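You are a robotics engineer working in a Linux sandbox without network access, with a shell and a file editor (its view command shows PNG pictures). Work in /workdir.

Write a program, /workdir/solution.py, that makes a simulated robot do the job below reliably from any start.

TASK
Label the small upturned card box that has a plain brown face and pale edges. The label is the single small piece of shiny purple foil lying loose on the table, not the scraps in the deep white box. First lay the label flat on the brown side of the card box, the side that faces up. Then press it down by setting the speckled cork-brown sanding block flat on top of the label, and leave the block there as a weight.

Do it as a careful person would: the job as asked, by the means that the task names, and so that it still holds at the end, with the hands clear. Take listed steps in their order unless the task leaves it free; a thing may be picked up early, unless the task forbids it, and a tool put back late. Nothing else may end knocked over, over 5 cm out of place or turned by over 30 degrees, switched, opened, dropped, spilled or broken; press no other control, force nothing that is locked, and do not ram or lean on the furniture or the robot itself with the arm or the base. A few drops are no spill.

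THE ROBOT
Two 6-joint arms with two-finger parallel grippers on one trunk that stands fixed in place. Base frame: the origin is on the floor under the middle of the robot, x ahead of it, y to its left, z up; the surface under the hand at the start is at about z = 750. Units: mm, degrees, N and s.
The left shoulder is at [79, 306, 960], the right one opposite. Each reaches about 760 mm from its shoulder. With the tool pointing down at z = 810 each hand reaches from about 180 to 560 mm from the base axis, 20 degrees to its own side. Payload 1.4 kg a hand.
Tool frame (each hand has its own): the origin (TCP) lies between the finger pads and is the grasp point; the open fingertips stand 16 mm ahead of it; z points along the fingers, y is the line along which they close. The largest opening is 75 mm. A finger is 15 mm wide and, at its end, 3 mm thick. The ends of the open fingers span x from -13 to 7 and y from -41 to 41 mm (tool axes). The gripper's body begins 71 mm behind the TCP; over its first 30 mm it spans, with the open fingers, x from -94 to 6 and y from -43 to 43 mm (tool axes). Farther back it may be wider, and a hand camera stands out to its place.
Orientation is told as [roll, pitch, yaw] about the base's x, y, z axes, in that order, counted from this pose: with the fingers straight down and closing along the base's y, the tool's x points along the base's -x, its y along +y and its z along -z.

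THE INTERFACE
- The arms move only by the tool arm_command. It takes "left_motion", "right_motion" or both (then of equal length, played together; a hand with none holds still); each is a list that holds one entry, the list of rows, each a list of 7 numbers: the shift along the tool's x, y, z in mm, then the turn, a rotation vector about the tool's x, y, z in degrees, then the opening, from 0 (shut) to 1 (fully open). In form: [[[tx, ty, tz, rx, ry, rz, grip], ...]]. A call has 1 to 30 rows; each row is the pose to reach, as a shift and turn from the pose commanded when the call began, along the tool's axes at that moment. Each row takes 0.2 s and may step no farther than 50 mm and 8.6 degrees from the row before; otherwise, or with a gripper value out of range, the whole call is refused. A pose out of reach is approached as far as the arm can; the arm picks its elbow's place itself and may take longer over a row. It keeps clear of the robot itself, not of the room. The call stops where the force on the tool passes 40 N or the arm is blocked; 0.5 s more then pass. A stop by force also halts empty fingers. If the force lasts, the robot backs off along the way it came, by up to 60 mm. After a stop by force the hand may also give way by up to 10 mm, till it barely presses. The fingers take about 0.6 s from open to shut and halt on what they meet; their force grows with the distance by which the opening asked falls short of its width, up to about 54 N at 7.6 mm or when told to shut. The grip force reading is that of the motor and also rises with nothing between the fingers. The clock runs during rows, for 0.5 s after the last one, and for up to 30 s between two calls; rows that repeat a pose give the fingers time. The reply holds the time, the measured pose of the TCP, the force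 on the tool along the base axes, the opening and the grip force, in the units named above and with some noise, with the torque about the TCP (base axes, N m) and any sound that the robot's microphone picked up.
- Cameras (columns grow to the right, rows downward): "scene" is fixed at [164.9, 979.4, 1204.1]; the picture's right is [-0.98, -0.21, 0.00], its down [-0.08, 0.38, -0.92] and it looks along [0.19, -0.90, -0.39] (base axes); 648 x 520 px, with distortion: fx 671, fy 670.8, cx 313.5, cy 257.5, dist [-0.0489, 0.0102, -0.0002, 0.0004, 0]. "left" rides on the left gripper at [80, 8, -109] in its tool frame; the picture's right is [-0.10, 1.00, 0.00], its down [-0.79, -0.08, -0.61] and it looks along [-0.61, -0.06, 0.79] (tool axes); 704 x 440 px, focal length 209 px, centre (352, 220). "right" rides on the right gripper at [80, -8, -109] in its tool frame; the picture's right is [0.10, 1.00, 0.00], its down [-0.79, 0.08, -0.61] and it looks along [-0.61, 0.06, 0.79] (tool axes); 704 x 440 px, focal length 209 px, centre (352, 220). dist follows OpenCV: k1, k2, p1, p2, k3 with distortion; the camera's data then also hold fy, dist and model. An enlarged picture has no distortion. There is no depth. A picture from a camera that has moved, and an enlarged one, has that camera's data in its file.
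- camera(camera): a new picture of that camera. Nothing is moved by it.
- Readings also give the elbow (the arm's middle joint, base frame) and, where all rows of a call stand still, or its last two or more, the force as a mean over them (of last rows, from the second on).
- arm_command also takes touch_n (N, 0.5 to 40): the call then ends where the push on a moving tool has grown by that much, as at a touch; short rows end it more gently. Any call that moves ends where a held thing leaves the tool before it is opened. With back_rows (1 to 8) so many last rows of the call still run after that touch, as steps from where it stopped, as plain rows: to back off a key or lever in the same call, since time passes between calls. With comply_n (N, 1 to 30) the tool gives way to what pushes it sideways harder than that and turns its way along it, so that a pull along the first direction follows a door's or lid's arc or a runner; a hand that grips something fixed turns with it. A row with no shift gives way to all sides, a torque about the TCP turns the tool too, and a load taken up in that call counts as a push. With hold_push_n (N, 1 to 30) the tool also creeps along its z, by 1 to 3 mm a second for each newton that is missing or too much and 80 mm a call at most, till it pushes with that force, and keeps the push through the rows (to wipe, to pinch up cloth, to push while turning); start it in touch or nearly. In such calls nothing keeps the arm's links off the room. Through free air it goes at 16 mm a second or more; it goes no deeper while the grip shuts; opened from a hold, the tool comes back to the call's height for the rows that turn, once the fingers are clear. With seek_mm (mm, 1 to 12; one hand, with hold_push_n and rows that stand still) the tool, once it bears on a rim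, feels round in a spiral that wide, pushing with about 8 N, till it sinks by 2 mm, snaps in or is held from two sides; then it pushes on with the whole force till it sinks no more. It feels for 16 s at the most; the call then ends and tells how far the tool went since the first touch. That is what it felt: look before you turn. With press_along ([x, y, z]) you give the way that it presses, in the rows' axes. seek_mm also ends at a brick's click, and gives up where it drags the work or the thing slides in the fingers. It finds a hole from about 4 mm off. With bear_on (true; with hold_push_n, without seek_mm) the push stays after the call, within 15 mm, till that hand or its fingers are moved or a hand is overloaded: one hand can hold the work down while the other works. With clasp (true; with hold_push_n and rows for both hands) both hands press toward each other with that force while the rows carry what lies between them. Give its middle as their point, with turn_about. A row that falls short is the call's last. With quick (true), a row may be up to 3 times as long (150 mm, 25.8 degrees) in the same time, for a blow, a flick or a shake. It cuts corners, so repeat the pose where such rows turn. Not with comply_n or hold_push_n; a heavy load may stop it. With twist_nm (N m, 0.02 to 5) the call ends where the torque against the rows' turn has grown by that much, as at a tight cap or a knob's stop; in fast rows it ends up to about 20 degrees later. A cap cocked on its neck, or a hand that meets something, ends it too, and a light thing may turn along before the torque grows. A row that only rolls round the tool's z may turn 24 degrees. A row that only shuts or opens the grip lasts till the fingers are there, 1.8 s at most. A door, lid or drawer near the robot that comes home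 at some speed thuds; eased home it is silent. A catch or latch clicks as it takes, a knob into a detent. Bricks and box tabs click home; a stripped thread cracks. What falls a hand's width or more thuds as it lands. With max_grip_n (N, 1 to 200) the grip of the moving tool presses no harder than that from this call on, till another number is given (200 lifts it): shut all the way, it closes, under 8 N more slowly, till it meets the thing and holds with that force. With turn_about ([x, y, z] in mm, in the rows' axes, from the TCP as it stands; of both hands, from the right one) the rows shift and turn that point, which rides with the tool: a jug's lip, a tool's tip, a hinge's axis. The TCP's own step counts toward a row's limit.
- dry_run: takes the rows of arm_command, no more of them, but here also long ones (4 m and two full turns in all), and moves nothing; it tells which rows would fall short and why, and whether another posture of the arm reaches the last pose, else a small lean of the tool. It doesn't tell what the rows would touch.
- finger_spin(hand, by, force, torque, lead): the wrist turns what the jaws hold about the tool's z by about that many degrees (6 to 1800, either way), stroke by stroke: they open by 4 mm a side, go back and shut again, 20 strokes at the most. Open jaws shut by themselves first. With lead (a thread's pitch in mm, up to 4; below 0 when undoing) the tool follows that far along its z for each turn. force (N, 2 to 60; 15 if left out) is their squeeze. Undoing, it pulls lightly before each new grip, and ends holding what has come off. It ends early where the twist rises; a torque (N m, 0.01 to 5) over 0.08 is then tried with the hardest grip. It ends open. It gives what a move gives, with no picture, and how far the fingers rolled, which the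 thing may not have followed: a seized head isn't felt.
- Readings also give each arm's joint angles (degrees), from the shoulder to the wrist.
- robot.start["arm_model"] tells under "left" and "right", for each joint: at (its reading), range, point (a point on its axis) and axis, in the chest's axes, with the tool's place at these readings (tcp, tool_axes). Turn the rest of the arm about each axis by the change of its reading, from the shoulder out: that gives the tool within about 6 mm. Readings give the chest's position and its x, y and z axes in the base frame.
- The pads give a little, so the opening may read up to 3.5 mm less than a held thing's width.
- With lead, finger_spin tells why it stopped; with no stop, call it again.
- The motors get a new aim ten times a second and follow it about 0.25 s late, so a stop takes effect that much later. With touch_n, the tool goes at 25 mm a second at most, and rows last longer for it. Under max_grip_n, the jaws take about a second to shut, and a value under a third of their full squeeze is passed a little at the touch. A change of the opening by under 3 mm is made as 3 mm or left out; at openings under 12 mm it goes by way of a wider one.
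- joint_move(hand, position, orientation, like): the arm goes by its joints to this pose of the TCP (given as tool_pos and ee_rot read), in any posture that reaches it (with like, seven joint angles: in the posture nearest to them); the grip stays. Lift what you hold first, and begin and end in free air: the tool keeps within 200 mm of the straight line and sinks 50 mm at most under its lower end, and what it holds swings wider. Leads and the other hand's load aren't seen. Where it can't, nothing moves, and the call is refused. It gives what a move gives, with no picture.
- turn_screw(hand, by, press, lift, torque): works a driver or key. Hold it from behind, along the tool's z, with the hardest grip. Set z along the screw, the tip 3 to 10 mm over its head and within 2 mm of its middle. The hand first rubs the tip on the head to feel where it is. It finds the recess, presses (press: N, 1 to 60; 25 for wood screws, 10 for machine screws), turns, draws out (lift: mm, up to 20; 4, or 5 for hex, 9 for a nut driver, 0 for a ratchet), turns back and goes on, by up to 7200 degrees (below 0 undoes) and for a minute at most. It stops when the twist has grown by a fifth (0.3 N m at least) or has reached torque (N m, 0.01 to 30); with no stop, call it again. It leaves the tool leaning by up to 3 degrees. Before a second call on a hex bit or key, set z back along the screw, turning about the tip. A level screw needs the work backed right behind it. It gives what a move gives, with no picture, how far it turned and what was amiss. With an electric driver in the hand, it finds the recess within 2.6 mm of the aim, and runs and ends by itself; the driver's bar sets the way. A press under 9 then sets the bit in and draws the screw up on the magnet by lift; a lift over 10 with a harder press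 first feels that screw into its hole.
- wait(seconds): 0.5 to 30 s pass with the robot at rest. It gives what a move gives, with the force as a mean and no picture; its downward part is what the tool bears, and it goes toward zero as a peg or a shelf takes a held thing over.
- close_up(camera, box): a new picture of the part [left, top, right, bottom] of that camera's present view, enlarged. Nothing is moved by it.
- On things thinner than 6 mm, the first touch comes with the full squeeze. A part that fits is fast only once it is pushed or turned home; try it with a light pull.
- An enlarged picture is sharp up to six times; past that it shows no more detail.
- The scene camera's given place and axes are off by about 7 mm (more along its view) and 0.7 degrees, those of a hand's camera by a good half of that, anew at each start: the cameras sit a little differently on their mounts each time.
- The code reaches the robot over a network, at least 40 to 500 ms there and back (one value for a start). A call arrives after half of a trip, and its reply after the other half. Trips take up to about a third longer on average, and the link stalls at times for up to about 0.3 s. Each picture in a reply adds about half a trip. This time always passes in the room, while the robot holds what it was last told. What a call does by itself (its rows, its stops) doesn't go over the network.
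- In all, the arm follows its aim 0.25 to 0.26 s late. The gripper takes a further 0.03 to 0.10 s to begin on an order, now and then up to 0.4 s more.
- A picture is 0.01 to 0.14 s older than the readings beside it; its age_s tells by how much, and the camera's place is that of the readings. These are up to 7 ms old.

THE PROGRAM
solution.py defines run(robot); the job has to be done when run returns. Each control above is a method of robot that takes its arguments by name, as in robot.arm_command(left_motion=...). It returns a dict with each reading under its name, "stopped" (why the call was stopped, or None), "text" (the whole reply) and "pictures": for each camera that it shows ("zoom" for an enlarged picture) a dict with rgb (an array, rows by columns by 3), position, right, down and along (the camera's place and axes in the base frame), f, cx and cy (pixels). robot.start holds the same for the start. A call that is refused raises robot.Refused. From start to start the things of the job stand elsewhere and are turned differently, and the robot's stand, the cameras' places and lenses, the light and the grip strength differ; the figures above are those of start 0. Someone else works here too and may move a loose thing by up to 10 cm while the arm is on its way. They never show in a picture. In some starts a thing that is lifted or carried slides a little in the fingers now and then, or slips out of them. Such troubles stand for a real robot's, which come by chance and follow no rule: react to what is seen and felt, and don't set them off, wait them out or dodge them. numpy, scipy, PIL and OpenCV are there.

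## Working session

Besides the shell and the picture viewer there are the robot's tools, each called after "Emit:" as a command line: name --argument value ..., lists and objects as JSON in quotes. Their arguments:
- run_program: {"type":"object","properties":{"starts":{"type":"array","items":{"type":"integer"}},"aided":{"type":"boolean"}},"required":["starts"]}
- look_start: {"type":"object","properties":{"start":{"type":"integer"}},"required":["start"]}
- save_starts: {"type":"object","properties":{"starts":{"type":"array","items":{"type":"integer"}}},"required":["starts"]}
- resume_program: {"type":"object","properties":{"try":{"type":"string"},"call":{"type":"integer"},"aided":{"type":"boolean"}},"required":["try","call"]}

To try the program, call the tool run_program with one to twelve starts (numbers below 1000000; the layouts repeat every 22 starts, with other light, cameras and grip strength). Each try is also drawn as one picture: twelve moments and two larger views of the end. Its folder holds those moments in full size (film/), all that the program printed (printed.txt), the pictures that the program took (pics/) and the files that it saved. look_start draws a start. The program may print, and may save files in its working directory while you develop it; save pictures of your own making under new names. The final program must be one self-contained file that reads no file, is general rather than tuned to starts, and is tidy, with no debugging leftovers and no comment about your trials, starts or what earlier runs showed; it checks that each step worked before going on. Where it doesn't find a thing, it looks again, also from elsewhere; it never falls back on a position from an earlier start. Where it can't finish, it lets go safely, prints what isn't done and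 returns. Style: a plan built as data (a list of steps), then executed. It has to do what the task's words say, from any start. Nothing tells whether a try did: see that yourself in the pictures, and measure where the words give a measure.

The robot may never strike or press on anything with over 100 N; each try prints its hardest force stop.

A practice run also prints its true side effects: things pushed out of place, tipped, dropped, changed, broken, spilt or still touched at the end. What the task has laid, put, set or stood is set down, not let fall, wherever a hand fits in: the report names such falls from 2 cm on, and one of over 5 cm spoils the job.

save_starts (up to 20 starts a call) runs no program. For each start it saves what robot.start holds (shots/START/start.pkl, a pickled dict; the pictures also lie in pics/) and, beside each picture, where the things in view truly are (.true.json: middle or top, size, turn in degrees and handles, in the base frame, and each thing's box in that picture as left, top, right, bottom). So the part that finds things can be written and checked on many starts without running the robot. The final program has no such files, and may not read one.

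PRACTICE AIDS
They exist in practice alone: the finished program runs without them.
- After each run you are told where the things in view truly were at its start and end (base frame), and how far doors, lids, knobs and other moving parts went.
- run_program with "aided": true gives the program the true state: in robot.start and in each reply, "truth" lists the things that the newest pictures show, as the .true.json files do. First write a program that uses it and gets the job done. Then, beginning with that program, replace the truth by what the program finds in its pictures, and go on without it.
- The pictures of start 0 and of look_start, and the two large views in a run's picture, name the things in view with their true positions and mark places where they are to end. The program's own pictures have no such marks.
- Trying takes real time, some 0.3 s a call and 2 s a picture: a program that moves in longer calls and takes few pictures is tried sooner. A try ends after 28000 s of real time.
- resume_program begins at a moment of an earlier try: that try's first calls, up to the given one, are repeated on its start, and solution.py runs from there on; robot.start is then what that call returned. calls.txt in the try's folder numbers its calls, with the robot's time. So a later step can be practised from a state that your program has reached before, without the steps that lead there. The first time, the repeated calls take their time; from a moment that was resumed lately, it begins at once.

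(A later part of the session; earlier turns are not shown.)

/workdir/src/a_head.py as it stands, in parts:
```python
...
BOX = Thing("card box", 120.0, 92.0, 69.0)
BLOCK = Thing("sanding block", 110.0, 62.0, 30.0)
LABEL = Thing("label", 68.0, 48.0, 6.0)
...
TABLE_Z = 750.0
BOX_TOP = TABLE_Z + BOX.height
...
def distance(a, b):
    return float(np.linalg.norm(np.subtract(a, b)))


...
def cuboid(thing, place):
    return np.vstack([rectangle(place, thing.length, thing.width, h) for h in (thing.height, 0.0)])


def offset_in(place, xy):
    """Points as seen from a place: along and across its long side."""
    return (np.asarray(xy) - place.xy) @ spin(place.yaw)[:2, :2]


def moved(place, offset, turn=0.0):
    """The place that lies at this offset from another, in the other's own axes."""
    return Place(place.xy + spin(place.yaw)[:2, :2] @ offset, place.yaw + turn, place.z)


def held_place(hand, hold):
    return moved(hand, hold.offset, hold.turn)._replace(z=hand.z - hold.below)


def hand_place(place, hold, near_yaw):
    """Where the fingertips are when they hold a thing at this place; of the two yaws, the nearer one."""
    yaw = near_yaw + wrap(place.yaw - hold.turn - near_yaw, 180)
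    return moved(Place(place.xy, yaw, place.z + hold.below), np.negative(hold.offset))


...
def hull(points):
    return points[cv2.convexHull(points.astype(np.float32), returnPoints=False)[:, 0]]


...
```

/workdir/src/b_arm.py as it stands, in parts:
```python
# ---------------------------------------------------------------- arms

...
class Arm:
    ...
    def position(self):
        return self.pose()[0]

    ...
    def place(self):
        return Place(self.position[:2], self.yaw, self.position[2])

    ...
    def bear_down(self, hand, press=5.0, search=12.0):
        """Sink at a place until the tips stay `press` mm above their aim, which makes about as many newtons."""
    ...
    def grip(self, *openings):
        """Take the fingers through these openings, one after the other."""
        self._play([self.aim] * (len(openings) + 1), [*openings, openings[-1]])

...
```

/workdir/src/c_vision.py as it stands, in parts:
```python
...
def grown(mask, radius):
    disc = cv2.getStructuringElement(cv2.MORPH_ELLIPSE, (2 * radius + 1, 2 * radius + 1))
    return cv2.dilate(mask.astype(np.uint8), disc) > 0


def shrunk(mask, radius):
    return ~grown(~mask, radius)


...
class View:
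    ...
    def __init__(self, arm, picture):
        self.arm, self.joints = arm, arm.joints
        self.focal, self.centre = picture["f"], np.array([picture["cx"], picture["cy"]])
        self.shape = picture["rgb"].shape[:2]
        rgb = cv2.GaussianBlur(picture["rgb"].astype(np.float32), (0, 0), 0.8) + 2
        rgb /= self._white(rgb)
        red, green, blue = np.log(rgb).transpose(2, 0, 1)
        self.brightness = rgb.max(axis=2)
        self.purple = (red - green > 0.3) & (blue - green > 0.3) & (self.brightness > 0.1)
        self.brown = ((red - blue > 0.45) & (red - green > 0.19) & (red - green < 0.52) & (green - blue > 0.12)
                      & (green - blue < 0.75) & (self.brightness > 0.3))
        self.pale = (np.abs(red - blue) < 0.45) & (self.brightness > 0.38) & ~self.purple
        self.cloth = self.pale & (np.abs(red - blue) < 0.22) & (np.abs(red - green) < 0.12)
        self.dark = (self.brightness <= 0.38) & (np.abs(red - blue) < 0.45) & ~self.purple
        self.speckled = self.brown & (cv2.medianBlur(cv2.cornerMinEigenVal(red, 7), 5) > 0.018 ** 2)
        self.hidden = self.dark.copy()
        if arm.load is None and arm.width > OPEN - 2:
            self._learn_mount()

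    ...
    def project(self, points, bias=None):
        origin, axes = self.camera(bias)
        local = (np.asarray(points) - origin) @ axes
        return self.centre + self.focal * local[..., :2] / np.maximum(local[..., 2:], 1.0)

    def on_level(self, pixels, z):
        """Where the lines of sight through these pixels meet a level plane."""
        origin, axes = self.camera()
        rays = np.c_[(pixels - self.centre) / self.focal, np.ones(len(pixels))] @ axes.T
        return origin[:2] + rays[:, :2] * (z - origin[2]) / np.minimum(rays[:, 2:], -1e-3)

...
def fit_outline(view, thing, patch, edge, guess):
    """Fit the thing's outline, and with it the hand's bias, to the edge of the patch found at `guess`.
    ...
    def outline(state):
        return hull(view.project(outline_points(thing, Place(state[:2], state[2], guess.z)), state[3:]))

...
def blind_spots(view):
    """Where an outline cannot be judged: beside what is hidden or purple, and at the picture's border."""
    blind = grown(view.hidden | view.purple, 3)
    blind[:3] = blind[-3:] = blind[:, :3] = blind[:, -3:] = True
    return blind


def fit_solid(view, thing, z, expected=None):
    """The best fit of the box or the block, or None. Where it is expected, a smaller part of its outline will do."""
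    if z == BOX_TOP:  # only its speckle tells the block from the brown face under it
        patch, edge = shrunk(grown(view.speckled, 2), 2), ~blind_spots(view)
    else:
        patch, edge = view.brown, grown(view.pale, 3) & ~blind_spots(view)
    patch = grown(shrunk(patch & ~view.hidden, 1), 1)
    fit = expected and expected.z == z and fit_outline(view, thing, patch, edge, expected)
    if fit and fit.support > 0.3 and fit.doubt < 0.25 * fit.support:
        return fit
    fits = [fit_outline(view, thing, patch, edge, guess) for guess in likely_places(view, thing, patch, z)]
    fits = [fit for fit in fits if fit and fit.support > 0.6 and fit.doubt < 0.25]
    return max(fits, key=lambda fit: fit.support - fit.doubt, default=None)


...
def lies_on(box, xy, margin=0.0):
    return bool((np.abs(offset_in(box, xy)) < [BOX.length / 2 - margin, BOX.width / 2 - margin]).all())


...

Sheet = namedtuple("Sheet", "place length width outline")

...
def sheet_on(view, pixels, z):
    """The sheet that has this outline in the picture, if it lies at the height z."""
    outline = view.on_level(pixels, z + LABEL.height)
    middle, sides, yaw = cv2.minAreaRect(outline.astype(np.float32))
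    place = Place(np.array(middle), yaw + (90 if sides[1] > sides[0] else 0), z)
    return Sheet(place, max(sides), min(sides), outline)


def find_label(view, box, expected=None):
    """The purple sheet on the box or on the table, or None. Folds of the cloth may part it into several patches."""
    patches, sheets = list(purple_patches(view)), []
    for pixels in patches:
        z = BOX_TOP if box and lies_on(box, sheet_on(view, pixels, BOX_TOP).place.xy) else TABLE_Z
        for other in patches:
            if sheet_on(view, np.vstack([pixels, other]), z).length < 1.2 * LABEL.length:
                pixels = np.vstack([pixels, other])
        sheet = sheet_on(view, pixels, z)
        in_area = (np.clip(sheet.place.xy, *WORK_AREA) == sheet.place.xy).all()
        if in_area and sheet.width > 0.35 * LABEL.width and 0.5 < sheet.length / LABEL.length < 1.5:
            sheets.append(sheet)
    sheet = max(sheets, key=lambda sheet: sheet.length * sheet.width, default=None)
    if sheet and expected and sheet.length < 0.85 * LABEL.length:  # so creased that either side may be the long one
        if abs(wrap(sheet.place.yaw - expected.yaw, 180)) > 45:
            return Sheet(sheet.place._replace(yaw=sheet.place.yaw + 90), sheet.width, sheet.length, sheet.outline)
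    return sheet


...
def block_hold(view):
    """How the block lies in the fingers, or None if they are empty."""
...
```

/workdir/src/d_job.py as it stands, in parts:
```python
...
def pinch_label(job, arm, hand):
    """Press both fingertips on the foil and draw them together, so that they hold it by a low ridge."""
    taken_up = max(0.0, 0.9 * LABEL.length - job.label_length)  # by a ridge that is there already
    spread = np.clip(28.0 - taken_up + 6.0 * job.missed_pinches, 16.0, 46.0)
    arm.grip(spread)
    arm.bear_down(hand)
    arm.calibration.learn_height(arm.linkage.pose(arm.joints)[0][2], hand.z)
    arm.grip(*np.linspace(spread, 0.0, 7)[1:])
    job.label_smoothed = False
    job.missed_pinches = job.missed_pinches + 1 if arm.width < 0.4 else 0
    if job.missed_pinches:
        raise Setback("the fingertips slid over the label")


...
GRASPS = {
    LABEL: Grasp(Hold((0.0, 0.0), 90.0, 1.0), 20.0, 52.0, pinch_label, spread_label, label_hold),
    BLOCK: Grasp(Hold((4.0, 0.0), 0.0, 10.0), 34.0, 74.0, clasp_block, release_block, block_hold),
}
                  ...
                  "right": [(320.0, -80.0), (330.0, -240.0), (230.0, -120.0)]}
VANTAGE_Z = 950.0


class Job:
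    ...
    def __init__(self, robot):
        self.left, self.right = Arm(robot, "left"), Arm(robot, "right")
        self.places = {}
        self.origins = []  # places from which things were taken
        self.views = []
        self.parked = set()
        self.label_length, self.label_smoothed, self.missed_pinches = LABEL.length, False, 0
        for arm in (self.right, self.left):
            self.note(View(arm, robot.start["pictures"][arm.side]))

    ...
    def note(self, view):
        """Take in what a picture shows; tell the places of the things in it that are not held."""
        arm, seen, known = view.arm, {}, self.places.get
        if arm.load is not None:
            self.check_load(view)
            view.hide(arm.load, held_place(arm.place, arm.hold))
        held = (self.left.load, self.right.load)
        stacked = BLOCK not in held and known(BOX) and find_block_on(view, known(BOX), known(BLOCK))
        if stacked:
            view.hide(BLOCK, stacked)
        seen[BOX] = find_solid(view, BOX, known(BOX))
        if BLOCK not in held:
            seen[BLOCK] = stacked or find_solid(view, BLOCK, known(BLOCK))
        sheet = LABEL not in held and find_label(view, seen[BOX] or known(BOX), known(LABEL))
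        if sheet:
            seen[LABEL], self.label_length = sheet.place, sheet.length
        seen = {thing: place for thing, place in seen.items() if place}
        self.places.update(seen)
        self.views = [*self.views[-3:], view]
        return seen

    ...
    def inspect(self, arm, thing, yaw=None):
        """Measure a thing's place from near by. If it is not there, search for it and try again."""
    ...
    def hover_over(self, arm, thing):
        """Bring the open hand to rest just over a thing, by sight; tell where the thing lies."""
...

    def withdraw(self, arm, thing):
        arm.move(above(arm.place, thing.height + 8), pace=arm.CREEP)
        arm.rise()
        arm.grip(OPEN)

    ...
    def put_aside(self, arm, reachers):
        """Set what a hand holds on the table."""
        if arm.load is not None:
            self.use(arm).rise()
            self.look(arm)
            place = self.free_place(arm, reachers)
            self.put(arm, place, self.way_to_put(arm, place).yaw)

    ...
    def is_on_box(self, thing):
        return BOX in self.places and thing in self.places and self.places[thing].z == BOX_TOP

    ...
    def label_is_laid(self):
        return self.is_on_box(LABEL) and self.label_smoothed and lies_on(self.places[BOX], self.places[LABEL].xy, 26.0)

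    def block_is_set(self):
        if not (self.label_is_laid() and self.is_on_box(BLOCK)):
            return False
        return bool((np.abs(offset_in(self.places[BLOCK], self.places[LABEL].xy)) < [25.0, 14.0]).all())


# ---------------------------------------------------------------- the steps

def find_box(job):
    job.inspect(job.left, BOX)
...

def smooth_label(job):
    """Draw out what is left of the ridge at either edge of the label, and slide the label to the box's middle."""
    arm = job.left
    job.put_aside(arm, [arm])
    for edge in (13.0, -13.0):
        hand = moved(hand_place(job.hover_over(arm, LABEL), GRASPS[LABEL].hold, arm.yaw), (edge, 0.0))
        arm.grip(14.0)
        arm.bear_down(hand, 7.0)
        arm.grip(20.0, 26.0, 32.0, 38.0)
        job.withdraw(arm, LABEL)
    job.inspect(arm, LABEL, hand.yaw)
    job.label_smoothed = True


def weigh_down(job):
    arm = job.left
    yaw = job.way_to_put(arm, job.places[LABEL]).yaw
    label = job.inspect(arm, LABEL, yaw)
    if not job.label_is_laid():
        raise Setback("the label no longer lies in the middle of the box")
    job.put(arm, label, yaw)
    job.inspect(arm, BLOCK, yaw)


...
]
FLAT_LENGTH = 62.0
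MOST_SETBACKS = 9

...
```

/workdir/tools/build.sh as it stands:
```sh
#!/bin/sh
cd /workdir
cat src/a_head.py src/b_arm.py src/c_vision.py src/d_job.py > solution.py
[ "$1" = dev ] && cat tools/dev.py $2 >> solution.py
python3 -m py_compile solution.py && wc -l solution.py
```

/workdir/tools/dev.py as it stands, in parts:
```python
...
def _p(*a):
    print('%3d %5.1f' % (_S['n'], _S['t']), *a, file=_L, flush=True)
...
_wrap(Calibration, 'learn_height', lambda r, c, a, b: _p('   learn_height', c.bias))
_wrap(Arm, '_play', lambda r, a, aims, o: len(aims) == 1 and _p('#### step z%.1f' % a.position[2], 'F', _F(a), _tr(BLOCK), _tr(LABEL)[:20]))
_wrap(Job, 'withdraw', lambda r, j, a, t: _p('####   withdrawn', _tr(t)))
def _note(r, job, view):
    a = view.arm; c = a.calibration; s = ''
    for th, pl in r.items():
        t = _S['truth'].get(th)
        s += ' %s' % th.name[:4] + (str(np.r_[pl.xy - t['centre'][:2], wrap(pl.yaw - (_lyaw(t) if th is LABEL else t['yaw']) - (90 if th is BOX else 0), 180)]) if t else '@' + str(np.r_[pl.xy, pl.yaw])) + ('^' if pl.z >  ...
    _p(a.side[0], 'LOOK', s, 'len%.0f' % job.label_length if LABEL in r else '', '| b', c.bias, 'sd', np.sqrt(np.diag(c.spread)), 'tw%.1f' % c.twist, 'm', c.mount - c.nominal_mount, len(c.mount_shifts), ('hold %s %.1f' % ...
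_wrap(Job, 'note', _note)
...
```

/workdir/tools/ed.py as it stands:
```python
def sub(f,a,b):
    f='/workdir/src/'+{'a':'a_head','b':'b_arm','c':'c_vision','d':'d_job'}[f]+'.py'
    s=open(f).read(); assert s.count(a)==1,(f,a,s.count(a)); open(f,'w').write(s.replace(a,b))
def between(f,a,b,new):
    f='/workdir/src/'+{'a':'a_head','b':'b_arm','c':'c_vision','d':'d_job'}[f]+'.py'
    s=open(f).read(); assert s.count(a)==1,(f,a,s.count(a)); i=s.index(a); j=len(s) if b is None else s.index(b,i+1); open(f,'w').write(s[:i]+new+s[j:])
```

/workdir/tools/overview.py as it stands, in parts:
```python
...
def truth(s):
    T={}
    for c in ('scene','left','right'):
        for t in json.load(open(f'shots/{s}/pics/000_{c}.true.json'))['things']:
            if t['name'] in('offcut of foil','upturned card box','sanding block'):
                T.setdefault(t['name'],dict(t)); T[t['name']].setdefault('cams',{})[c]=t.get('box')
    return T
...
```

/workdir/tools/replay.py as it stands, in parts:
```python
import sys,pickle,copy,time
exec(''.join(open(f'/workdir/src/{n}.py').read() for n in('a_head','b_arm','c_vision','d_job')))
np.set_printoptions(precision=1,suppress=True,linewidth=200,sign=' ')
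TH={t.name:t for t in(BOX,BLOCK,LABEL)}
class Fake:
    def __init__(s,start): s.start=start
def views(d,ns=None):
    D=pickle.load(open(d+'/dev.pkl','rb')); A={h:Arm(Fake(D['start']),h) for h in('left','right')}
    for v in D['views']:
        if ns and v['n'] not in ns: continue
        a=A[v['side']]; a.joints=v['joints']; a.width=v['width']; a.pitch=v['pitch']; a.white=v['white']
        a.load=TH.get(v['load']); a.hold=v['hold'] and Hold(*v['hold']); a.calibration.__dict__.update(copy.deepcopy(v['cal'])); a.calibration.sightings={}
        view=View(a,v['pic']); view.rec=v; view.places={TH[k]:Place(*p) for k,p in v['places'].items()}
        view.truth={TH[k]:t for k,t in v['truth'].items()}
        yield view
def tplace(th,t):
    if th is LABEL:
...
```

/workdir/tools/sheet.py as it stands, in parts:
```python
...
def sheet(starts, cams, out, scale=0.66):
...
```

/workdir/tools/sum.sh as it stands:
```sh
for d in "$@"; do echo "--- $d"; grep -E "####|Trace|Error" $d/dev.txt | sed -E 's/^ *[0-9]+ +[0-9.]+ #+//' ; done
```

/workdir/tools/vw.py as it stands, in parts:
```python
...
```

```bash
cd /workdir && sh tools/sum.sh runs/023_* | cut -c1-200
```

```text
--- runs/023_start22
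 pick foil[325, 207, 861] L41/47 W45/46 y40 z[0, 7, 11, 12] o0.73 
!!!!! lay the label on the box Setback('the left arm was stopped: stopped in row 9 (left hand): the held thing left the tool; the commanded pose is now the measured one') foil[352, 291, 754] L41/49 W4
 pick foil[353, 292, 864] L36/38 W44/36 y33 z[0, 13, 12, 13] o0.52 
   withdrawn foil[421, 444, 823] L39/41 W45/37 y25 z[0, 4, 3, 7] o0.64
 lay  foil[421, 444, 823] L39/41 W45/37 y25 z[0, 4, 3, 7] o0.64 
   withdrawn foil[420, 440, 823] L43/55 W45/41 y32 z[7, 1, 0, 11] o0.80
   withdrawn foil[418, 445, 822] L50/56 W46/48 y32 z[5, 1, 2, 0] o0.87
 smoo foil[418, 445, 822] L50/56 W46/48 y32 z[5, 1, 2, 0] o0.87 
 pick foil[418, 445, 822] L50/56 W46/48 y32 z[5, 1, 2, 0] o0.87 
 step z836.6 F [-0.5 -0.3  1.3] sand[421.0, 445.0, 846.0] y30.0 ft[829.0, 862.0] foil[418, 445, 822] 
 step z834.9 F [ 0.3 -0.3  1.4] sand[421.0, 446.0, 844.0] y30.0 ft[827.0, 860.0] foil[418, 445, 822] 
 step z833.2 F [-0.9  0.4  0.1] sand[421.0, 446.0, 842.0] y30.0 ft[826.0, 859.0] foil[418, 445, 822] 
 step z832.2 F [ 0.4 -0.2  0.9] sand[421.0, 446.0, 841.0] y30.0 ft[825.0, 858.0] foil[418, 444, 822] 
 step z830.3 F [-0.9 -0.8  1.4] sand[421.0, 446.0, 839.0] y30.0 ft[823.0, 856.0] foil[418, 444, 821] 
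 step z828.9 F [-1.5 -1.   0.5] sand[421.0, 446.0, 838.0] y30.0 ft[822.0, 855.0] foil[418, 444, 821] 
 step z827.3 F [-0.5 -0.2  1.6] sand[420.0, 446.0, 837.0] y30.0 ft[820.0, 853.0] foil[418, 444, 820] 
 step z826.3 F [ 0.7 -0.5  2.1] sand[421.0, 446.0, 836.0] y30.0 ft[819.0, 852.0] foil[418, 444, 820] 
 step z826.1 F [-0.4 -0.9  0.9] sand[421.0, 446.0, 835.0] y30.0 ft[819.0, 852.0] foil[418, 445, 820] 
 step z826.0 F [ 0.7  0.6  1.8] sand[421.0, 446.0, 835.0] y30.0 ft[819.0, 852.0] foil[418, 445, 819] 
   withdrawn sand[421.0, 446.0, 834.0] y30.0 ft[819.0, 849.0]
 set  foil[418, 445, 819] L57/57 W47/48 y31 z[0, 0, 0, 0] o0.92 sand[421.0, 446.0, 834.0] y30.0 ft[819.0, 849.0]
 END t216 foil[418, 445, 819] L57/57 W47/48 y31 z[0, 0, 0, 0] o0.92 card[425.0, 447.0, 784.0] y-60.0 ft[750.0, 819.0] sand[421.0, 446.0, 834.0] y30.0 ft[819.0, 849.0]
--- runs/023_start26
 pick foil[324, 7, 865] L26/28 W41/47 y18 z[11, 0, 11, 20] o0.52 
   withdrawn foil[365, 235, 823] L45/47 W40/49 y52 z[10, 0, 1, 2] o0.79
 lay  foil[365, 235, 823] L45/47 W40/49 y52 z[10, 0, 1, 2] o0.79 
   withdrawn foil[362, 227, 823] L43/51 W40/48 y55 z[13, 0, 1, 6] o0.78
   withdrawn foil[354, 225, 822] L43/47 W45/49 y57 z[15, 3, 4, 0] o0.79
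 smoo foil[354, 225, 822] L43/47 W45/49 y57 z[15, 3, 4, 0] o0.79 
 pick foil[354, 225, 822] L43/47 W45/49 y57 z[15, 3, 4, 0] o0.79 
 step z836.8 F [-1.6  0.4  0.6] sand[356.0, 229.0, 843.0] y56.0 ft[825.0, 860.0] foil[354, 224, 822] 
 step z836.2 F [ 0.5  0.1  1.6] sand[356.0, 229.0, 842.0] y56.0 ft[825.0, 860.0] foil[354, 224, 822] 
 step z834.6 F [ 0.1  1.   0.8] sand[357.0, 228.0, 840.0] y56.0 ft[823.0, 858.0] foil[354, 224, 822] 
 step z832.5 F [-0.5  0.2  1.5] sand[357.0, 228.0, 838.0] y56.0 ft[821.0, 856.0] foil[353, 224, 821] 
 step z831.3 F [ 0.1 -0.5  1.1] sand[356.0, 228.0, 837.0] y56.0 ft[820.0, 855.0] foil[353, 224, 821] 
 step z830.4 F [-0.2 -0.6  1.9] sand[357.0, 228.0, 836.0] y56.0 ft[819.0, 854.0] foil[354, 224, 820] 
 step z830.0 F [ 0.2  0.1  3.2] sand[357.0, 228.0, 836.0] y56.0 ft[818.0, 853.0] foil[354, 225, 820] 
 step z829.5 F [ 0.6  0.9  2.8] sand[356.0, 228.0, 836.0] y56.0 ft[818.0, 853.0] foil[355, 226, 820] 
   withdrawn sand[357.0, 228.0, 834.0] y56.0 ft[819.0, 849.0]
 set  foil[355, 227, 819] L43/51 W47/49 y54 z[0, 0, 0, 0] o0.82 sand[357.0, 228.0, 834.0] y56.0 ft[819.0, 849.0]
 END t156 foil[355, 227, 819] L43/51 W47/49 y54 z[0, 0, 0, 0] o0.82 card[363.0, 238.0, 784.0] y142.0 ft[750.0, 819.0] sand[357.0, 228.0, 834.0] y56.0 ft[819.0, 849.0]
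--- runs/023_start36
 pick foil[375, 157, 864] L51/47 W49/38 y28 z[0, 4, 10, 8] o0.75 
   withdrawn foil[342, 264, 823] L62/58 W49/38 y2 z[3, 0, 9, 8] o0.99
 lay  foil[342, 264, 823] L62/58 W49/38 y2 z[3, 0, 9, 8] o0.99 
   withdrawn foil[350, 265, 822] L62/61 W49/45 y-4 z[1, 0, 8, 13] o1.00
   withdrawn foil[359, 272, 822] L63/60 W49/45 y-7 z[4, 0, 9, 13] o0.99
 smoo foil[359, 272, 822] L63/60 W49/45 y-7 z[4, 0, 9, 13] o0.99 
 pick foil[359, 272, 822] L63/60 W49/45 y-7 z[4, 0, 9, 13] o0.99 
 step z836.7 F [-2.9  0.3  0.1] sand[386.0, 273.0, 842.0] y-3.0 ft[825.0, 859.0] foil[359, 272, 822] 
 step z836.3 F [-2.5  0.   0. ] sand[386.0, 273.0, 842.0] y-3.0 ft[825.0, 859.0] foil[359, 272, 822] 
   withdrawn sand[388.0, 273.0, 834.0] y-5.0 ft[819.0, 850.0]
 set  foil[359, 272, 819] L66/63 W49/49 y-7 z[2, 0, 0, 0] o1.00 sand[388.0, 273.0, 834.0] y-5.0 ft[819.0, 850.0]
 END t151 foil[359, 272, 819] L66/63 W49/49 y-7 z[2, 0, 0, 0] o1.00 card[336.0, 265.0, 784.0] y93.0 ft[750.0, 819.0] sand[388.0, 273.0, 834.0] y-5.0 ft[819.0, 850.0]
```

```bash
cd /workdir && sed -n '/===== pick up the block/,$p' runs/023_start36/dev.txt | grep -v "####" | cut -c1-220
```

```text
 56 105.4 ===== pick up the block
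 57 109.4 l move [364.  -17.7 864. ] y-47 p0 v36 err [-0.5  1.1  0.8] dy-0.2 F [-5.2  6.2 -1.6] w74.9 
 58 109.4 l LOOK  sand[-2.2  1.6 -0. ]  | b [-0.7 -2.8  2. ] sd [ 0.6  0.6  1.3] tw-0.2 m [ 4.2  0.5 -2.3] 8 
 59 112.6 l move [346.5  -2.4 864. ] y-86 p0 v36 err [-0.   0.9 -1.3] dy0.0 F [ 5.3 -4.2  0.2] w74.9 
 60 114.5 l move [346.5  -2.4 794. ] y-86 p0 v22 err [-1.5  0.4  1.1] dy-0.3 F [-0.8  0.9  1.3] w74.9 
 61 114.5 l LOOK  sand[ 0.4  1.4 -0.2]  | b [-0.7 -2.9  3.4] sd [ 0.6  0.6  0.9] tw-0.2 m [ 4.2  0.5 -2.3] 8 
 62 118.1 l move [349.1  -2.6 760. ] y-86 p0 v5 err [ 0.   0.3  0.8] dy-0.2 F [-0.6 -0.3  1.4] w74.9 
 63 119.8 l grip 50.0 w 61.1 F 1.5 [348.2  -1.  758.2] foil[359, 272, 822] L63/60 W49/45 y-7 z[4, 0, 9, 13] o0.99 sand[347.0, -8.0, 765.0] y-86.0 ft[750.0, 780.0]
 64 121.9 l move [348.2  -1.  778.2] y-86 p0 v5 err [-1.5  1.8 -2.7] dy0.0 F [ 0.7 -0.2 -3.5] w61.1 sand[346.0, -7.0, 781.0] y-86.0 ft[766.0, 797.0]
 65 124.2 l move [ 346.8    0.7  864. ] y-86 p0 v22 err [-0.7  1.3 -2.9] dy0.0 F [ 0.3 -0.9 -2.9] w61.1 sand[345.0, -6.0, 867.0] y-86.0 ft[852.0, 882.0]
 66 124.2 l LOOK   | b [-0.7 -2.9  3.4] sd [ 0.6  0.6  0.9] tw-0.2 m [ 4.2  0.5 -2.3] 8 hold [ 4.  0.] 8.2
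 66 124.2 ===== set the block on the label
 67 130.3 l move [ 374.2  162.6  895. ] y-6 p0 v22 err [ 0.7  0.6 -1.7] dy-0.3 F [ 3.7 -1.7 -0.5] w61.1 sand[378.0, 160.0, 897.0] y-6.0 ft[879.0, 915.0]
 68 130.3 l LOOK  card[-0.2  1.9 -0.8] labe[ 1.1  1.4  4.4]^ len67 | b [-0.3 -2.4  2.4] sd [ 0.4  0.3  0.9] tw-0.2 m [ 4.2  0.5 -2.3] 8 hold [ 3.9  0. ] 8.2
 69 133.2 l move [ 356.2  273.6  864. ] y-3 p0 v22 err [-0.1  1.2 -0.7] dy-0.3 F [ 2.7 -0.3 -1.1] w61.1 sand[360.0, 273.0, 868.0] y-3.0 ft[851.0, 886.0]
 70 134.7 l move [ 356.2  273.6  849.2] y-3 p0 v10 err [-1.1  1.8 -2.2] dy0.1 F [ 1.1 -0.7  2.2] w61.1 sand[359.0, 274.0, 852.0] y-3.0 ft[835.0, 870.0]
 71 134.7 l LOOK   | b [-0.3 -2.4  2.4] sd [ 0.4  0.3  0.9] tw-0.2 m [ 4.2  0.5 -2.3] 8 hold [-24.3   0. ] 8.2
 72 138.4 l move [ 384.4  272.1  839.2] y-3 p0 v5 err [-2.   2.1 -1.8] dy-0.2 F [-4.2 -0.2  0.2] w61.1 sand[386.0, 273.0, 843.0] y-3.0 ft[826.0, 860.0]
 75 141.5 l grip 75.0 w 74.9 F 0.8 [ 382.8  273.9  836.3] foil[359, 272, 819] L66/63 W49/49 y-7 z[2, 0, 0, 0] o1.00 sand[388.0, 273.0, 834.0] y-5.0 ft[819.0, 850.0]
 76 144.8 l move [ 382.8  273.9  874.3] y-3 p0 v5 err [-0.5  0.6  0.4] dy0.0 F [-0.1 -0.9 -1.9] w74.9 
 77 145.9 l grip 75.0 w 74.9 F -2.8 [ 382.3  274.5  874.8] foil[359, 272, 819] L66/63 W49/49 y-7 z[2, 0, 0, 0] o1.00 sand[388.0, 273.0, 834.0] y-5.0 ft[819.0, 850.0]
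 78 147.2 l move [ 385.   270.8  919. ] y-6 p0 v36 err [-0.2  0.5  1. ] dy0.1 F [ 0.3  0.2 -1.8] w74.9 
 79 147.2 l LOOK  card[-1.2 -0.7 -0.9] sand[-10.3  -0.8   0.5]^  | b [ 0.1 -2.5  0.7] sd [ 0.4  0.4  0.7] tw-0.2 m [ 4.2  0.5 -2.3] 9 
 79 147.2 ===== take the hands clear
 80 149.1 l move [ 384.7  271.5  975. ] y-6 p0 v36 err [-0.4  0.6 -0.7] dy-0.1 F [-6.9  0.7 -4.2] w74.9 
 81 151.2 l move [ 260.  340.  975.] y-0 p0 v36 err [-0.5  0.7  0.9] dy-0.2 F [ 3.  -0.3  1.7] w74.9 
```

```bash
cd /workdir && for d in runs/021_* runs/022_* runs/023_*; do echo $d; grep -B4 -m1 "grip 0.0" $d/dev.txt | grep -E "move|grip 0" | tail -2 | cut -c11-150; done; python3 tools/vw.py runs/023_start36 71 79; ls runs/023_start26/pics | head -30 | tr '\n' ' '
```

```text
runs/021_start22
l move [ 321.3  209.7  741. ] y-62 p0 v5 err [-1.9  0.2  7.3] dy-0.1 F [-0.5 -1.7 11.1] w27.9 
l grip 0.0 w 1.5 F 10.2 [ 321.9  211.4  751. ] foil[328, 208, 755] L40/47 W40/37 y27 z[2, 0, 3, 8] o0.66 sand[284.0, 40.0, 765.0] y-77.0 ft[
runs/021_start26
l move [ 314.6    0.3  746. ] y-61 p0 v5 err [ 0.1  1.   8. ] dy-0.2 F [ 1.7 -1.8  5.1] w28.1 
l grip 0.0 w 1.4 F 6.3 [ 314.6    1.3  751. ] foil[326, 7, 754] L40/39 W47/39 y29 z[0, 8, 15, 10] o0.65 sand[277.0, -87.0, 765.0] y-80.0 ft[
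runs/021_start34
l move [ 272.3   57.6  746. ] y-62 p0 v5 err [-2.2  2.2  7.7] dy-0.0 F [-0.6 -0.3  7.7] w27.7 
l grip 0.0 w 1.4 F 8.1 [ 271.2   60.2  751.1] foil[275, 58, 754] L49/41 W49/43 y32 z[0, 0, 10, 4] o0.74 sand[400.0, -86.0, 765.0] y89.0 ft[7
runs/021_start36
l move [ 373.8  157.7  746. ] y-62 p0 v5 err [-2.2 -0.1  8. ] dy-0.3 F [-3.7  0.9  7.1] w27.5 
l grip 0.0 w 1.3 F 7.5 [ 372.6  158.2  750.9] foil[378, 155, 754] L47/42 W49/45 y23 z[0, 3, 7, 13] o0.74 sand[349.0, -8.0, 765.0] y-86.0 ft[
runs/022_start26
l move [314.5  -0.2 746. ] y-62 p0 v5 err [ 2.1 -1.3  8.2] dy0.2 F [ 2.5 -2.8  5.4] w28.4 
l grip 0.0 w 1.4 F 5.2 [317.7  -0.1 750.6] foil[329, 10, 755] L45/45 W45/34 y16 z[3, 0, 6, 7] o0.68 sand[277.0, -87.0, 765.0] y-80.0 ft[750.
runs/022_start34
l move [ 272.2   57.8  746. ] y-63 p0 v5 err [-0.4 -0.3  7.3] dy-0.4 F [-2.1  1.4  7.1] w28.0 
l grip 0.0 w 1.7 F 6.7 [ 270.9   57.3  751.1] foil[275, 56, 754] L43/43 W48/40 y28 z[2, 0, 6, 9] o0.71 sand[400.0, -86.0, 765.0] y89.0 ft[75
runs/022_start36
l move [ 374.3  159.   746. ] y-62 p0 v5 err [-2.4 -0.2  7.5] dy-0.5 F [-1.3 -1.   6.8] w27.5 
l grip 0.0 w 1.3 F 7.3 [ 372.1  159.1  751.1] foil[374, 156, 754] L40/46 W44/47 y21 z[0, 7, 9, 9] o0.66 sand[349.0, -8.0, 765.0] y-86.0 ft[7
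runs/023_start22
l move [ 321.3  209.2  741. ] y-63 p0 v5 err [-2.3  0.1  7.3] dy-0.2 F [-2.3 -1.2 11.1] w27.9 
l grip 0.0 w 1.5 F 10.7 [ 320.3  210.5  751. ] foil[326, 206, 754] L40/45 W45/42 y27 z[0, 1, 4, 12] o0.72 sand[284.0, 40.0, 765.0] y-77.0 ft
runs/023_start26
l move [314.5  -0.  746. ] y-61 p0 v5 err [ 0.3  0.6  8.1] dy-0.2 F [-0.1  0.3  6.3] w28.1 
l grip 0.0 w 1.4 F 6.0 [ 314.6    0.6  751. ] foil[326, 4, 757] L21/26 W41/47 y16 z[10, 0, 11, 22] o0.48 sand[277.0, -87.0, 765.0] y-80.0 ft
runs/023_start36
l move [ 373.6  157.3  746. ] y-63 p0 v5 err [-3.2  0.1  7.7] dy-0.2 F [-3.6  0.2  7.3] w27.5 
l grip 0.0 w 1.6 F 7.6 [ 370.   157.6  751. ] foil[376, 157, 754] L49/45 W50/36 y28 z[0, 1, 12, 11] o0.74 sand[349.0, -8.0, 765.0] y-86.0 ft
000_left.json 000_left.png 000_right.json 000_right.png 000_scene.json 000_scene.png 005_left.json 005_left.png 007_left.json 007_left.png 012_left.json 012_left.png 020_left.json 020_left.png 023_left.json 023_left.png 025_left.json 025_left.png 036_left.json 036_left.png 039_left.json 039_left.png 042_left.json 042_left.png 045_left.json 045_left.png 057_left.json 057_left.png 060_left.json 060_left.png 
```

View /workdir/view/a.png

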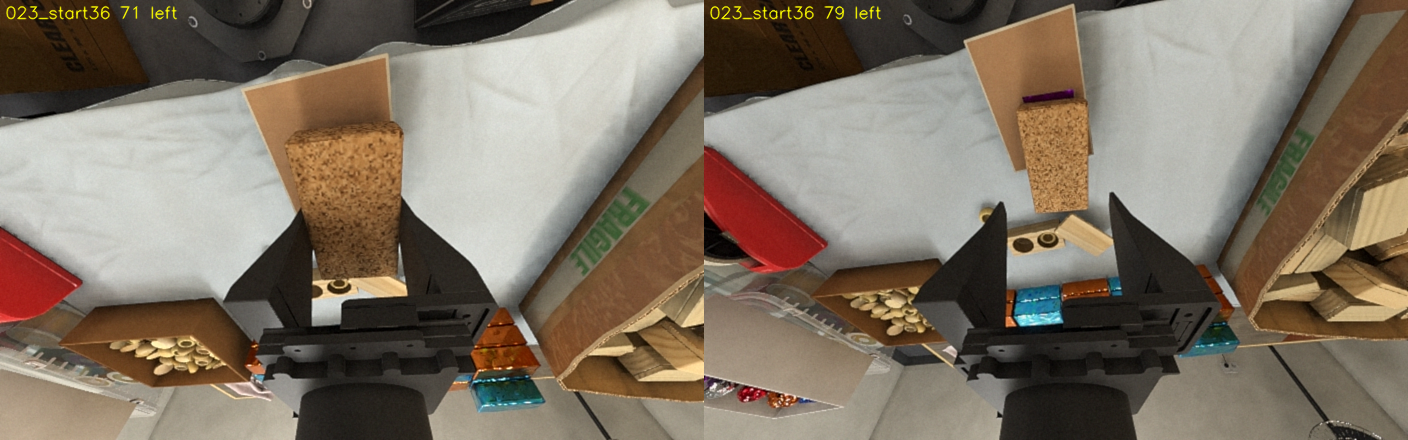

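```bash
cd /workdir && cat > /tmp/t.py <<'EOF'
exec(open('/workdir/tools/replay.py').read())
import glob
for d in sorted(glob.glob('runs/02[123]*')):
    s='';b=''
    for v in views(d):
        if v.arm.load is None and LABEL in v.truth and v.truth[LABEL]['centre'][2]>820 and v.rec['side']=='left':
            sh=find_label(v,v.places.get(BOX))
            if sh and np.linalg.norm(v.arm.position[:2]-sh.place.xy)<60: s+=' %.2f/%.2f%s'%(cv2.contourArea(hull(sh.outline).astype(np.float32))/68/48,v.truth[LABEL]['lies_open'],'h' if v.arm.position[2]<850 else '')
        if v.arm.load is BLOCK and v.rec['side']=='left':
            t=v.truth[BLOCK]; exp=held_place(v.arm.place,v.arm.hold._replace(offset=(4,0)))
            f=fit_outline(v,BLOCK,grown(shrunk(shrunk(grown(v.speckled,2),2),1),1),~blind_spots(v),exp)
            b+=' (%.0f z%.0f t%d|%s)'%(offset_in(v.arm.place,np.array(t['centre'][:2]))[0],v.arm.position[2]-t['centre'][2]+15,t['tilt'],f and '%.0f'%offset_in(v.arm.place,f.place.xy)[0])
    print(d[5:],s);print('      ',b[:300])
EOF
python3 /tmp/t.py
```

```text
021_start22  0.87/0.90
        (6 z9 t0|6) (5 z5 t1|5) (5 z5 t1|4)
021_start26  0.77/0.82
        (-1 z11 t1|3) (-5 z9 t1|3) (-2 z7 t2|1)
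021_start34  0.74/0.77 0.74/0.77 0.77/0.77h 0.37/0.42
        (5 z9 t0|5) (4 z2 t3|5) (4 z3 t2|4) (3 z4 t3|5) (6 z5 t2|5) (3 z3 t2|5) (3 z4 t2|4) (3 z2 t3|5) (4 z3 t2|4) (3 z4 t2|5) (6 z5 t2|5) (4 z4 t2|5) (3 z3 t2|4) (3 z1 t3|5) (3 z1 t3|5) (4 z4 t2|4) (3 z4 t2|5) (6 z5 t2|5) (3 z4 t2|5) (4 z3 t2|4) (5 z5 t1|4) (6 z5 t1|4) (5 z7 t2|4) (6 z8 t0|4) (5 z4 t1|3)
021_start36  0.92/0.98
        (9 z9 t0|6) (4 z7 t2|6) (5 z13 t3|0)
022_start26  0.73/0.79 0.77/0.79 0.76/0.79h 0.74/0.77 0.74/0.77 0.80/0.77h 0.80/0.77h 0.73/0.80 0.75/0.80 0.78/0.80h 0.77/0.80h 0.74/0.80
        (-1 z10 t0|3) (-1 z8 t3|3) (-1 z7 t2|3)
022_start34  0.78/0.86 0.79/0.86 0.80/0.86h 0.85/0.87 0.85/0.87 0.88/0.87h 0.84/0.87 0.86/0.87 0.85/0.87h 0.84/0.92
        (5 z7 t0|5) (4 z3 t1|5) (3 z4 t2|4)
022_start36  0.74/0.86
        (10 z8 t0|7) (5 z6 t2|7) (5 z5 t1|4) (6 z5 t2|4) (6 z6 t2|7) (5 z4 t1|3) (6 z5 t2|4) (6 z5 t2|7) (6 z6 t5|3)
023_start22  0.55/0.64 0.53/0.64 0.59/0.64h 0.69/0.80 0.66/0.80h 0.65/0.80h 0.82/0.87
        (7 z10 t0|7) (6 z6 t2|6) (7 z6 t2|4)
023_start26  0.73/0.79 0.73/0.79 0.73/0.79h 0.71/0.79h 0.70/0.78 0.70/0.78h 0.71/0.79
        (-3 z11 t1|2) (-4 z10 t3|2) (-3 z9 t3|1)
023_start36  0.87/0.99 0.89/0.99 0.90/0.99h 0.95/1.00 0.92/1.00h 0.93/0.99
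        (9 z9 t0|5) (3 z11 t3|4) (4 z10 t2|2)
```

```bash
cd /workdir && PYTHONPATH=tools python3 - <<'EOF'
from ed import *
sub('c','''    if z == BOX_TOP:  # only its speckle tells the block from the brown face under it''','''    if z > TABLE_Z:  # only its speckle tells the block from the brown face under it''')
sub('c','''        self.speckled = self.brown & (cv2.medianBlur(cv2.cornerMinEigenVal(red, 7), 5) > 0.018 ** 2)
''','''        grain = cv2.medianBlur(cv2.cornerMinEigenVal(red, 7), 5)
        self.speckled = self.brown & (grain > 0.018 ** 2) & ~grown(self.purple, 7)
''')
sub('c','''Sheet = namedtuple("Sheet", "place length width outline")''','''Sheet = namedtuple("Sheet", "place length width outline openness")  # openness: the share of its area that it covers''')
sub('c','''    outline = view.on_level(pixels, z + LABEL.height)
    middle, sides, yaw = cv2.minAreaRect(outline.astype(np.float32))
''','''    outline = hull(view.on_level(pixels, z + LABEL.height)).astype(np.float32)
    middle, sides, yaw = cv2.minAreaRect(outline)
''')
sub('c','''    return Sheet(place, max(sides), min(sides), outline)''','''    return Sheet(place, max(sides), min(sides), outline, cv2.contourArea(outline) / (LABEL.length * LABEL.width))''')
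sub('c','''key=lambda sheet: sheet.length * sheet.width''','''key=lambda sheet: sheet.openness''')
sub('c','''            return Sheet(sheet.place._replace(yaw=sheet.place.yaw + 90), sheet.width, sheet.length, sheet.outline)''','''            return sheet._replace(place=moved(sheet.place, (0.0, 0.0), 90.0), length=sheet.width, width=sheet.length)''')
sub('d','''0.9 * LABEL.length - job.label_length)''','''0.9 * LABEL.length - job.sheet.length)''')
sub('d','''        self.label_length, self.label_smoothed, self.missed_pinches = LABEL.length, False, 0
''','''        self.sheet = None  # the label as it was last seen lying
        self.label_smoothed, self.missed_pinches = False, 0
''')
sub('d','seen[LABEL], self.label_length = sheet.place, sheet.length','seen[LABEL], self.sheet = sheet.place, sheet')
sub('d','''    def withdraw(self''','''    def stroke_label(self, arm, edge, *openings):
        """Press the fingertips on the label, slide it to the middle of the box and part them to these openings."""
        label = self.hover_over(arm, LABEL)
        hand = moved(hand_place(label, GRASPS[LABEL].hold, arm.yaw), (edge, 0.0))
        arm.grip(14.0)
        arm.bear_down(hand)
        arm.bear_down(hand._replace(xy=hand.xy + self.places[BOX].xy - label.xy), press=7.0)
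        if openings:
            arm.grip(*openings)
        self.places[LABEL] = label._replace(xy=self.places[BOX].xy)
        self.withdraw(arm, LABEL)
        self.inspect(arm, LABEL, hand.yaw)

    def withdraw(self''')
between('d','def smooth_label','def weigh_down','''def smooth_label(job):
    """Draw out what is left of the ridge at either edge of the label, and leave it in the middle of the box."""
    job.put_aside(job.left, [job.left])
    for edge in (13.0, -13.0, 13.0, -13.0):
        if job.sheet.openness < FLAT:
            job.stroke_label(job.left, edge, 20.0, 26.0, 32.0, 38.0)
    if distance(job.places[LABEL].xy, job.places[BOX].xy) > 14:
        job.stroke_label(job.left, 0.0)
    job.label_smoothed = True


''')
sub('d','FLAT_LENGTH = 62.0\n','')
sub('d','VANTAGE_Z = 950.0\n','VANTAGE_Z = 950.0\nFLAT = 0.86  # openness from which the label needs no more smoothing\n')
between('d','    def block_is_set','# ------------------------------------------------------------','''    def block_is_set(self):
        """Whether the block stands well within the box's rim and covers the label."""
        if not (self.label_is_laid() and self.is_on_box(BLOCK)):
            return False
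        box, block, label = (self.places[thing] for thing in (BOX, BLOCK, LABEL))
        return lies_on(box, block.xy, 20.0) and bool((np.abs(offset_in(block, label.xy)) < [20.0, 12.0]).all())


''')
s=open('/workdir/tools/dev.py').read()
s=s.replace("'len%.0f' % job.label_length","'len%.0f o%.2f' % (job.sheet.length, job.sheet.openness)")
s=s.replace("len(aims) == 1 and _p('#### step","len(aims) == 1 and _p('    step")
open('/workdir/tools/dev.py','w').write(s)
EOF
cat > /tmp/t.py <<'EOF'
exec(open('/workdir/tools/replay.py').read())
for v in views('runs/023_start36',[66,68,71,79]):
    B=tplace(BLOCK,v.truth[BLOCK])
    if v.arm.load: print(block_hold(v)); continue
    f=fit_solid(v,BLOCK,BOX_TOP,B._replace(z=BOX_TOP)); print(f.place.xy-B.xy,f.support,f.doubt,f.bias,v.arm.calibration.bias)
    im=np.ascontiguousarray(v.rec['pic']['rgb'][...,::-1]); im2=im.copy(); im2[v.speckled]=(0,255,0)
    for P,c in((f.place,(0,0,255)),(B,(255,0,0))): cv2.polylines(im,[np.int32(hull(v.project(cuboid(BLOCK,P))))],True,c)
    cv2.imwrite('view/a.png',cv2.resize(np.hstack([im[:240,240:420],im2[:240,240:420]]),None,fx=3,fy=3))
EOF
python3 /tmp/t.py; sh tools/build.sh dev
```

```text
Hold(offset=array([ 4.8,  0. ]), turn=0.0, below=np.float64(8.178986015096143))
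Hold(offset=array([ 3.9,  0. ]), turn=0.0, below=np.float64(8.178986015096143))
Hold(offset=array([ 1.6,  0. ]), turn=0.0, below=np.float64(8.178986015096143))
[ 3.5 -1.9] 1.0 0.0026173728120398865 [-0.3 -2.4  2.5] [-0.3 -2.4  2.4]
1214 solution.py
```

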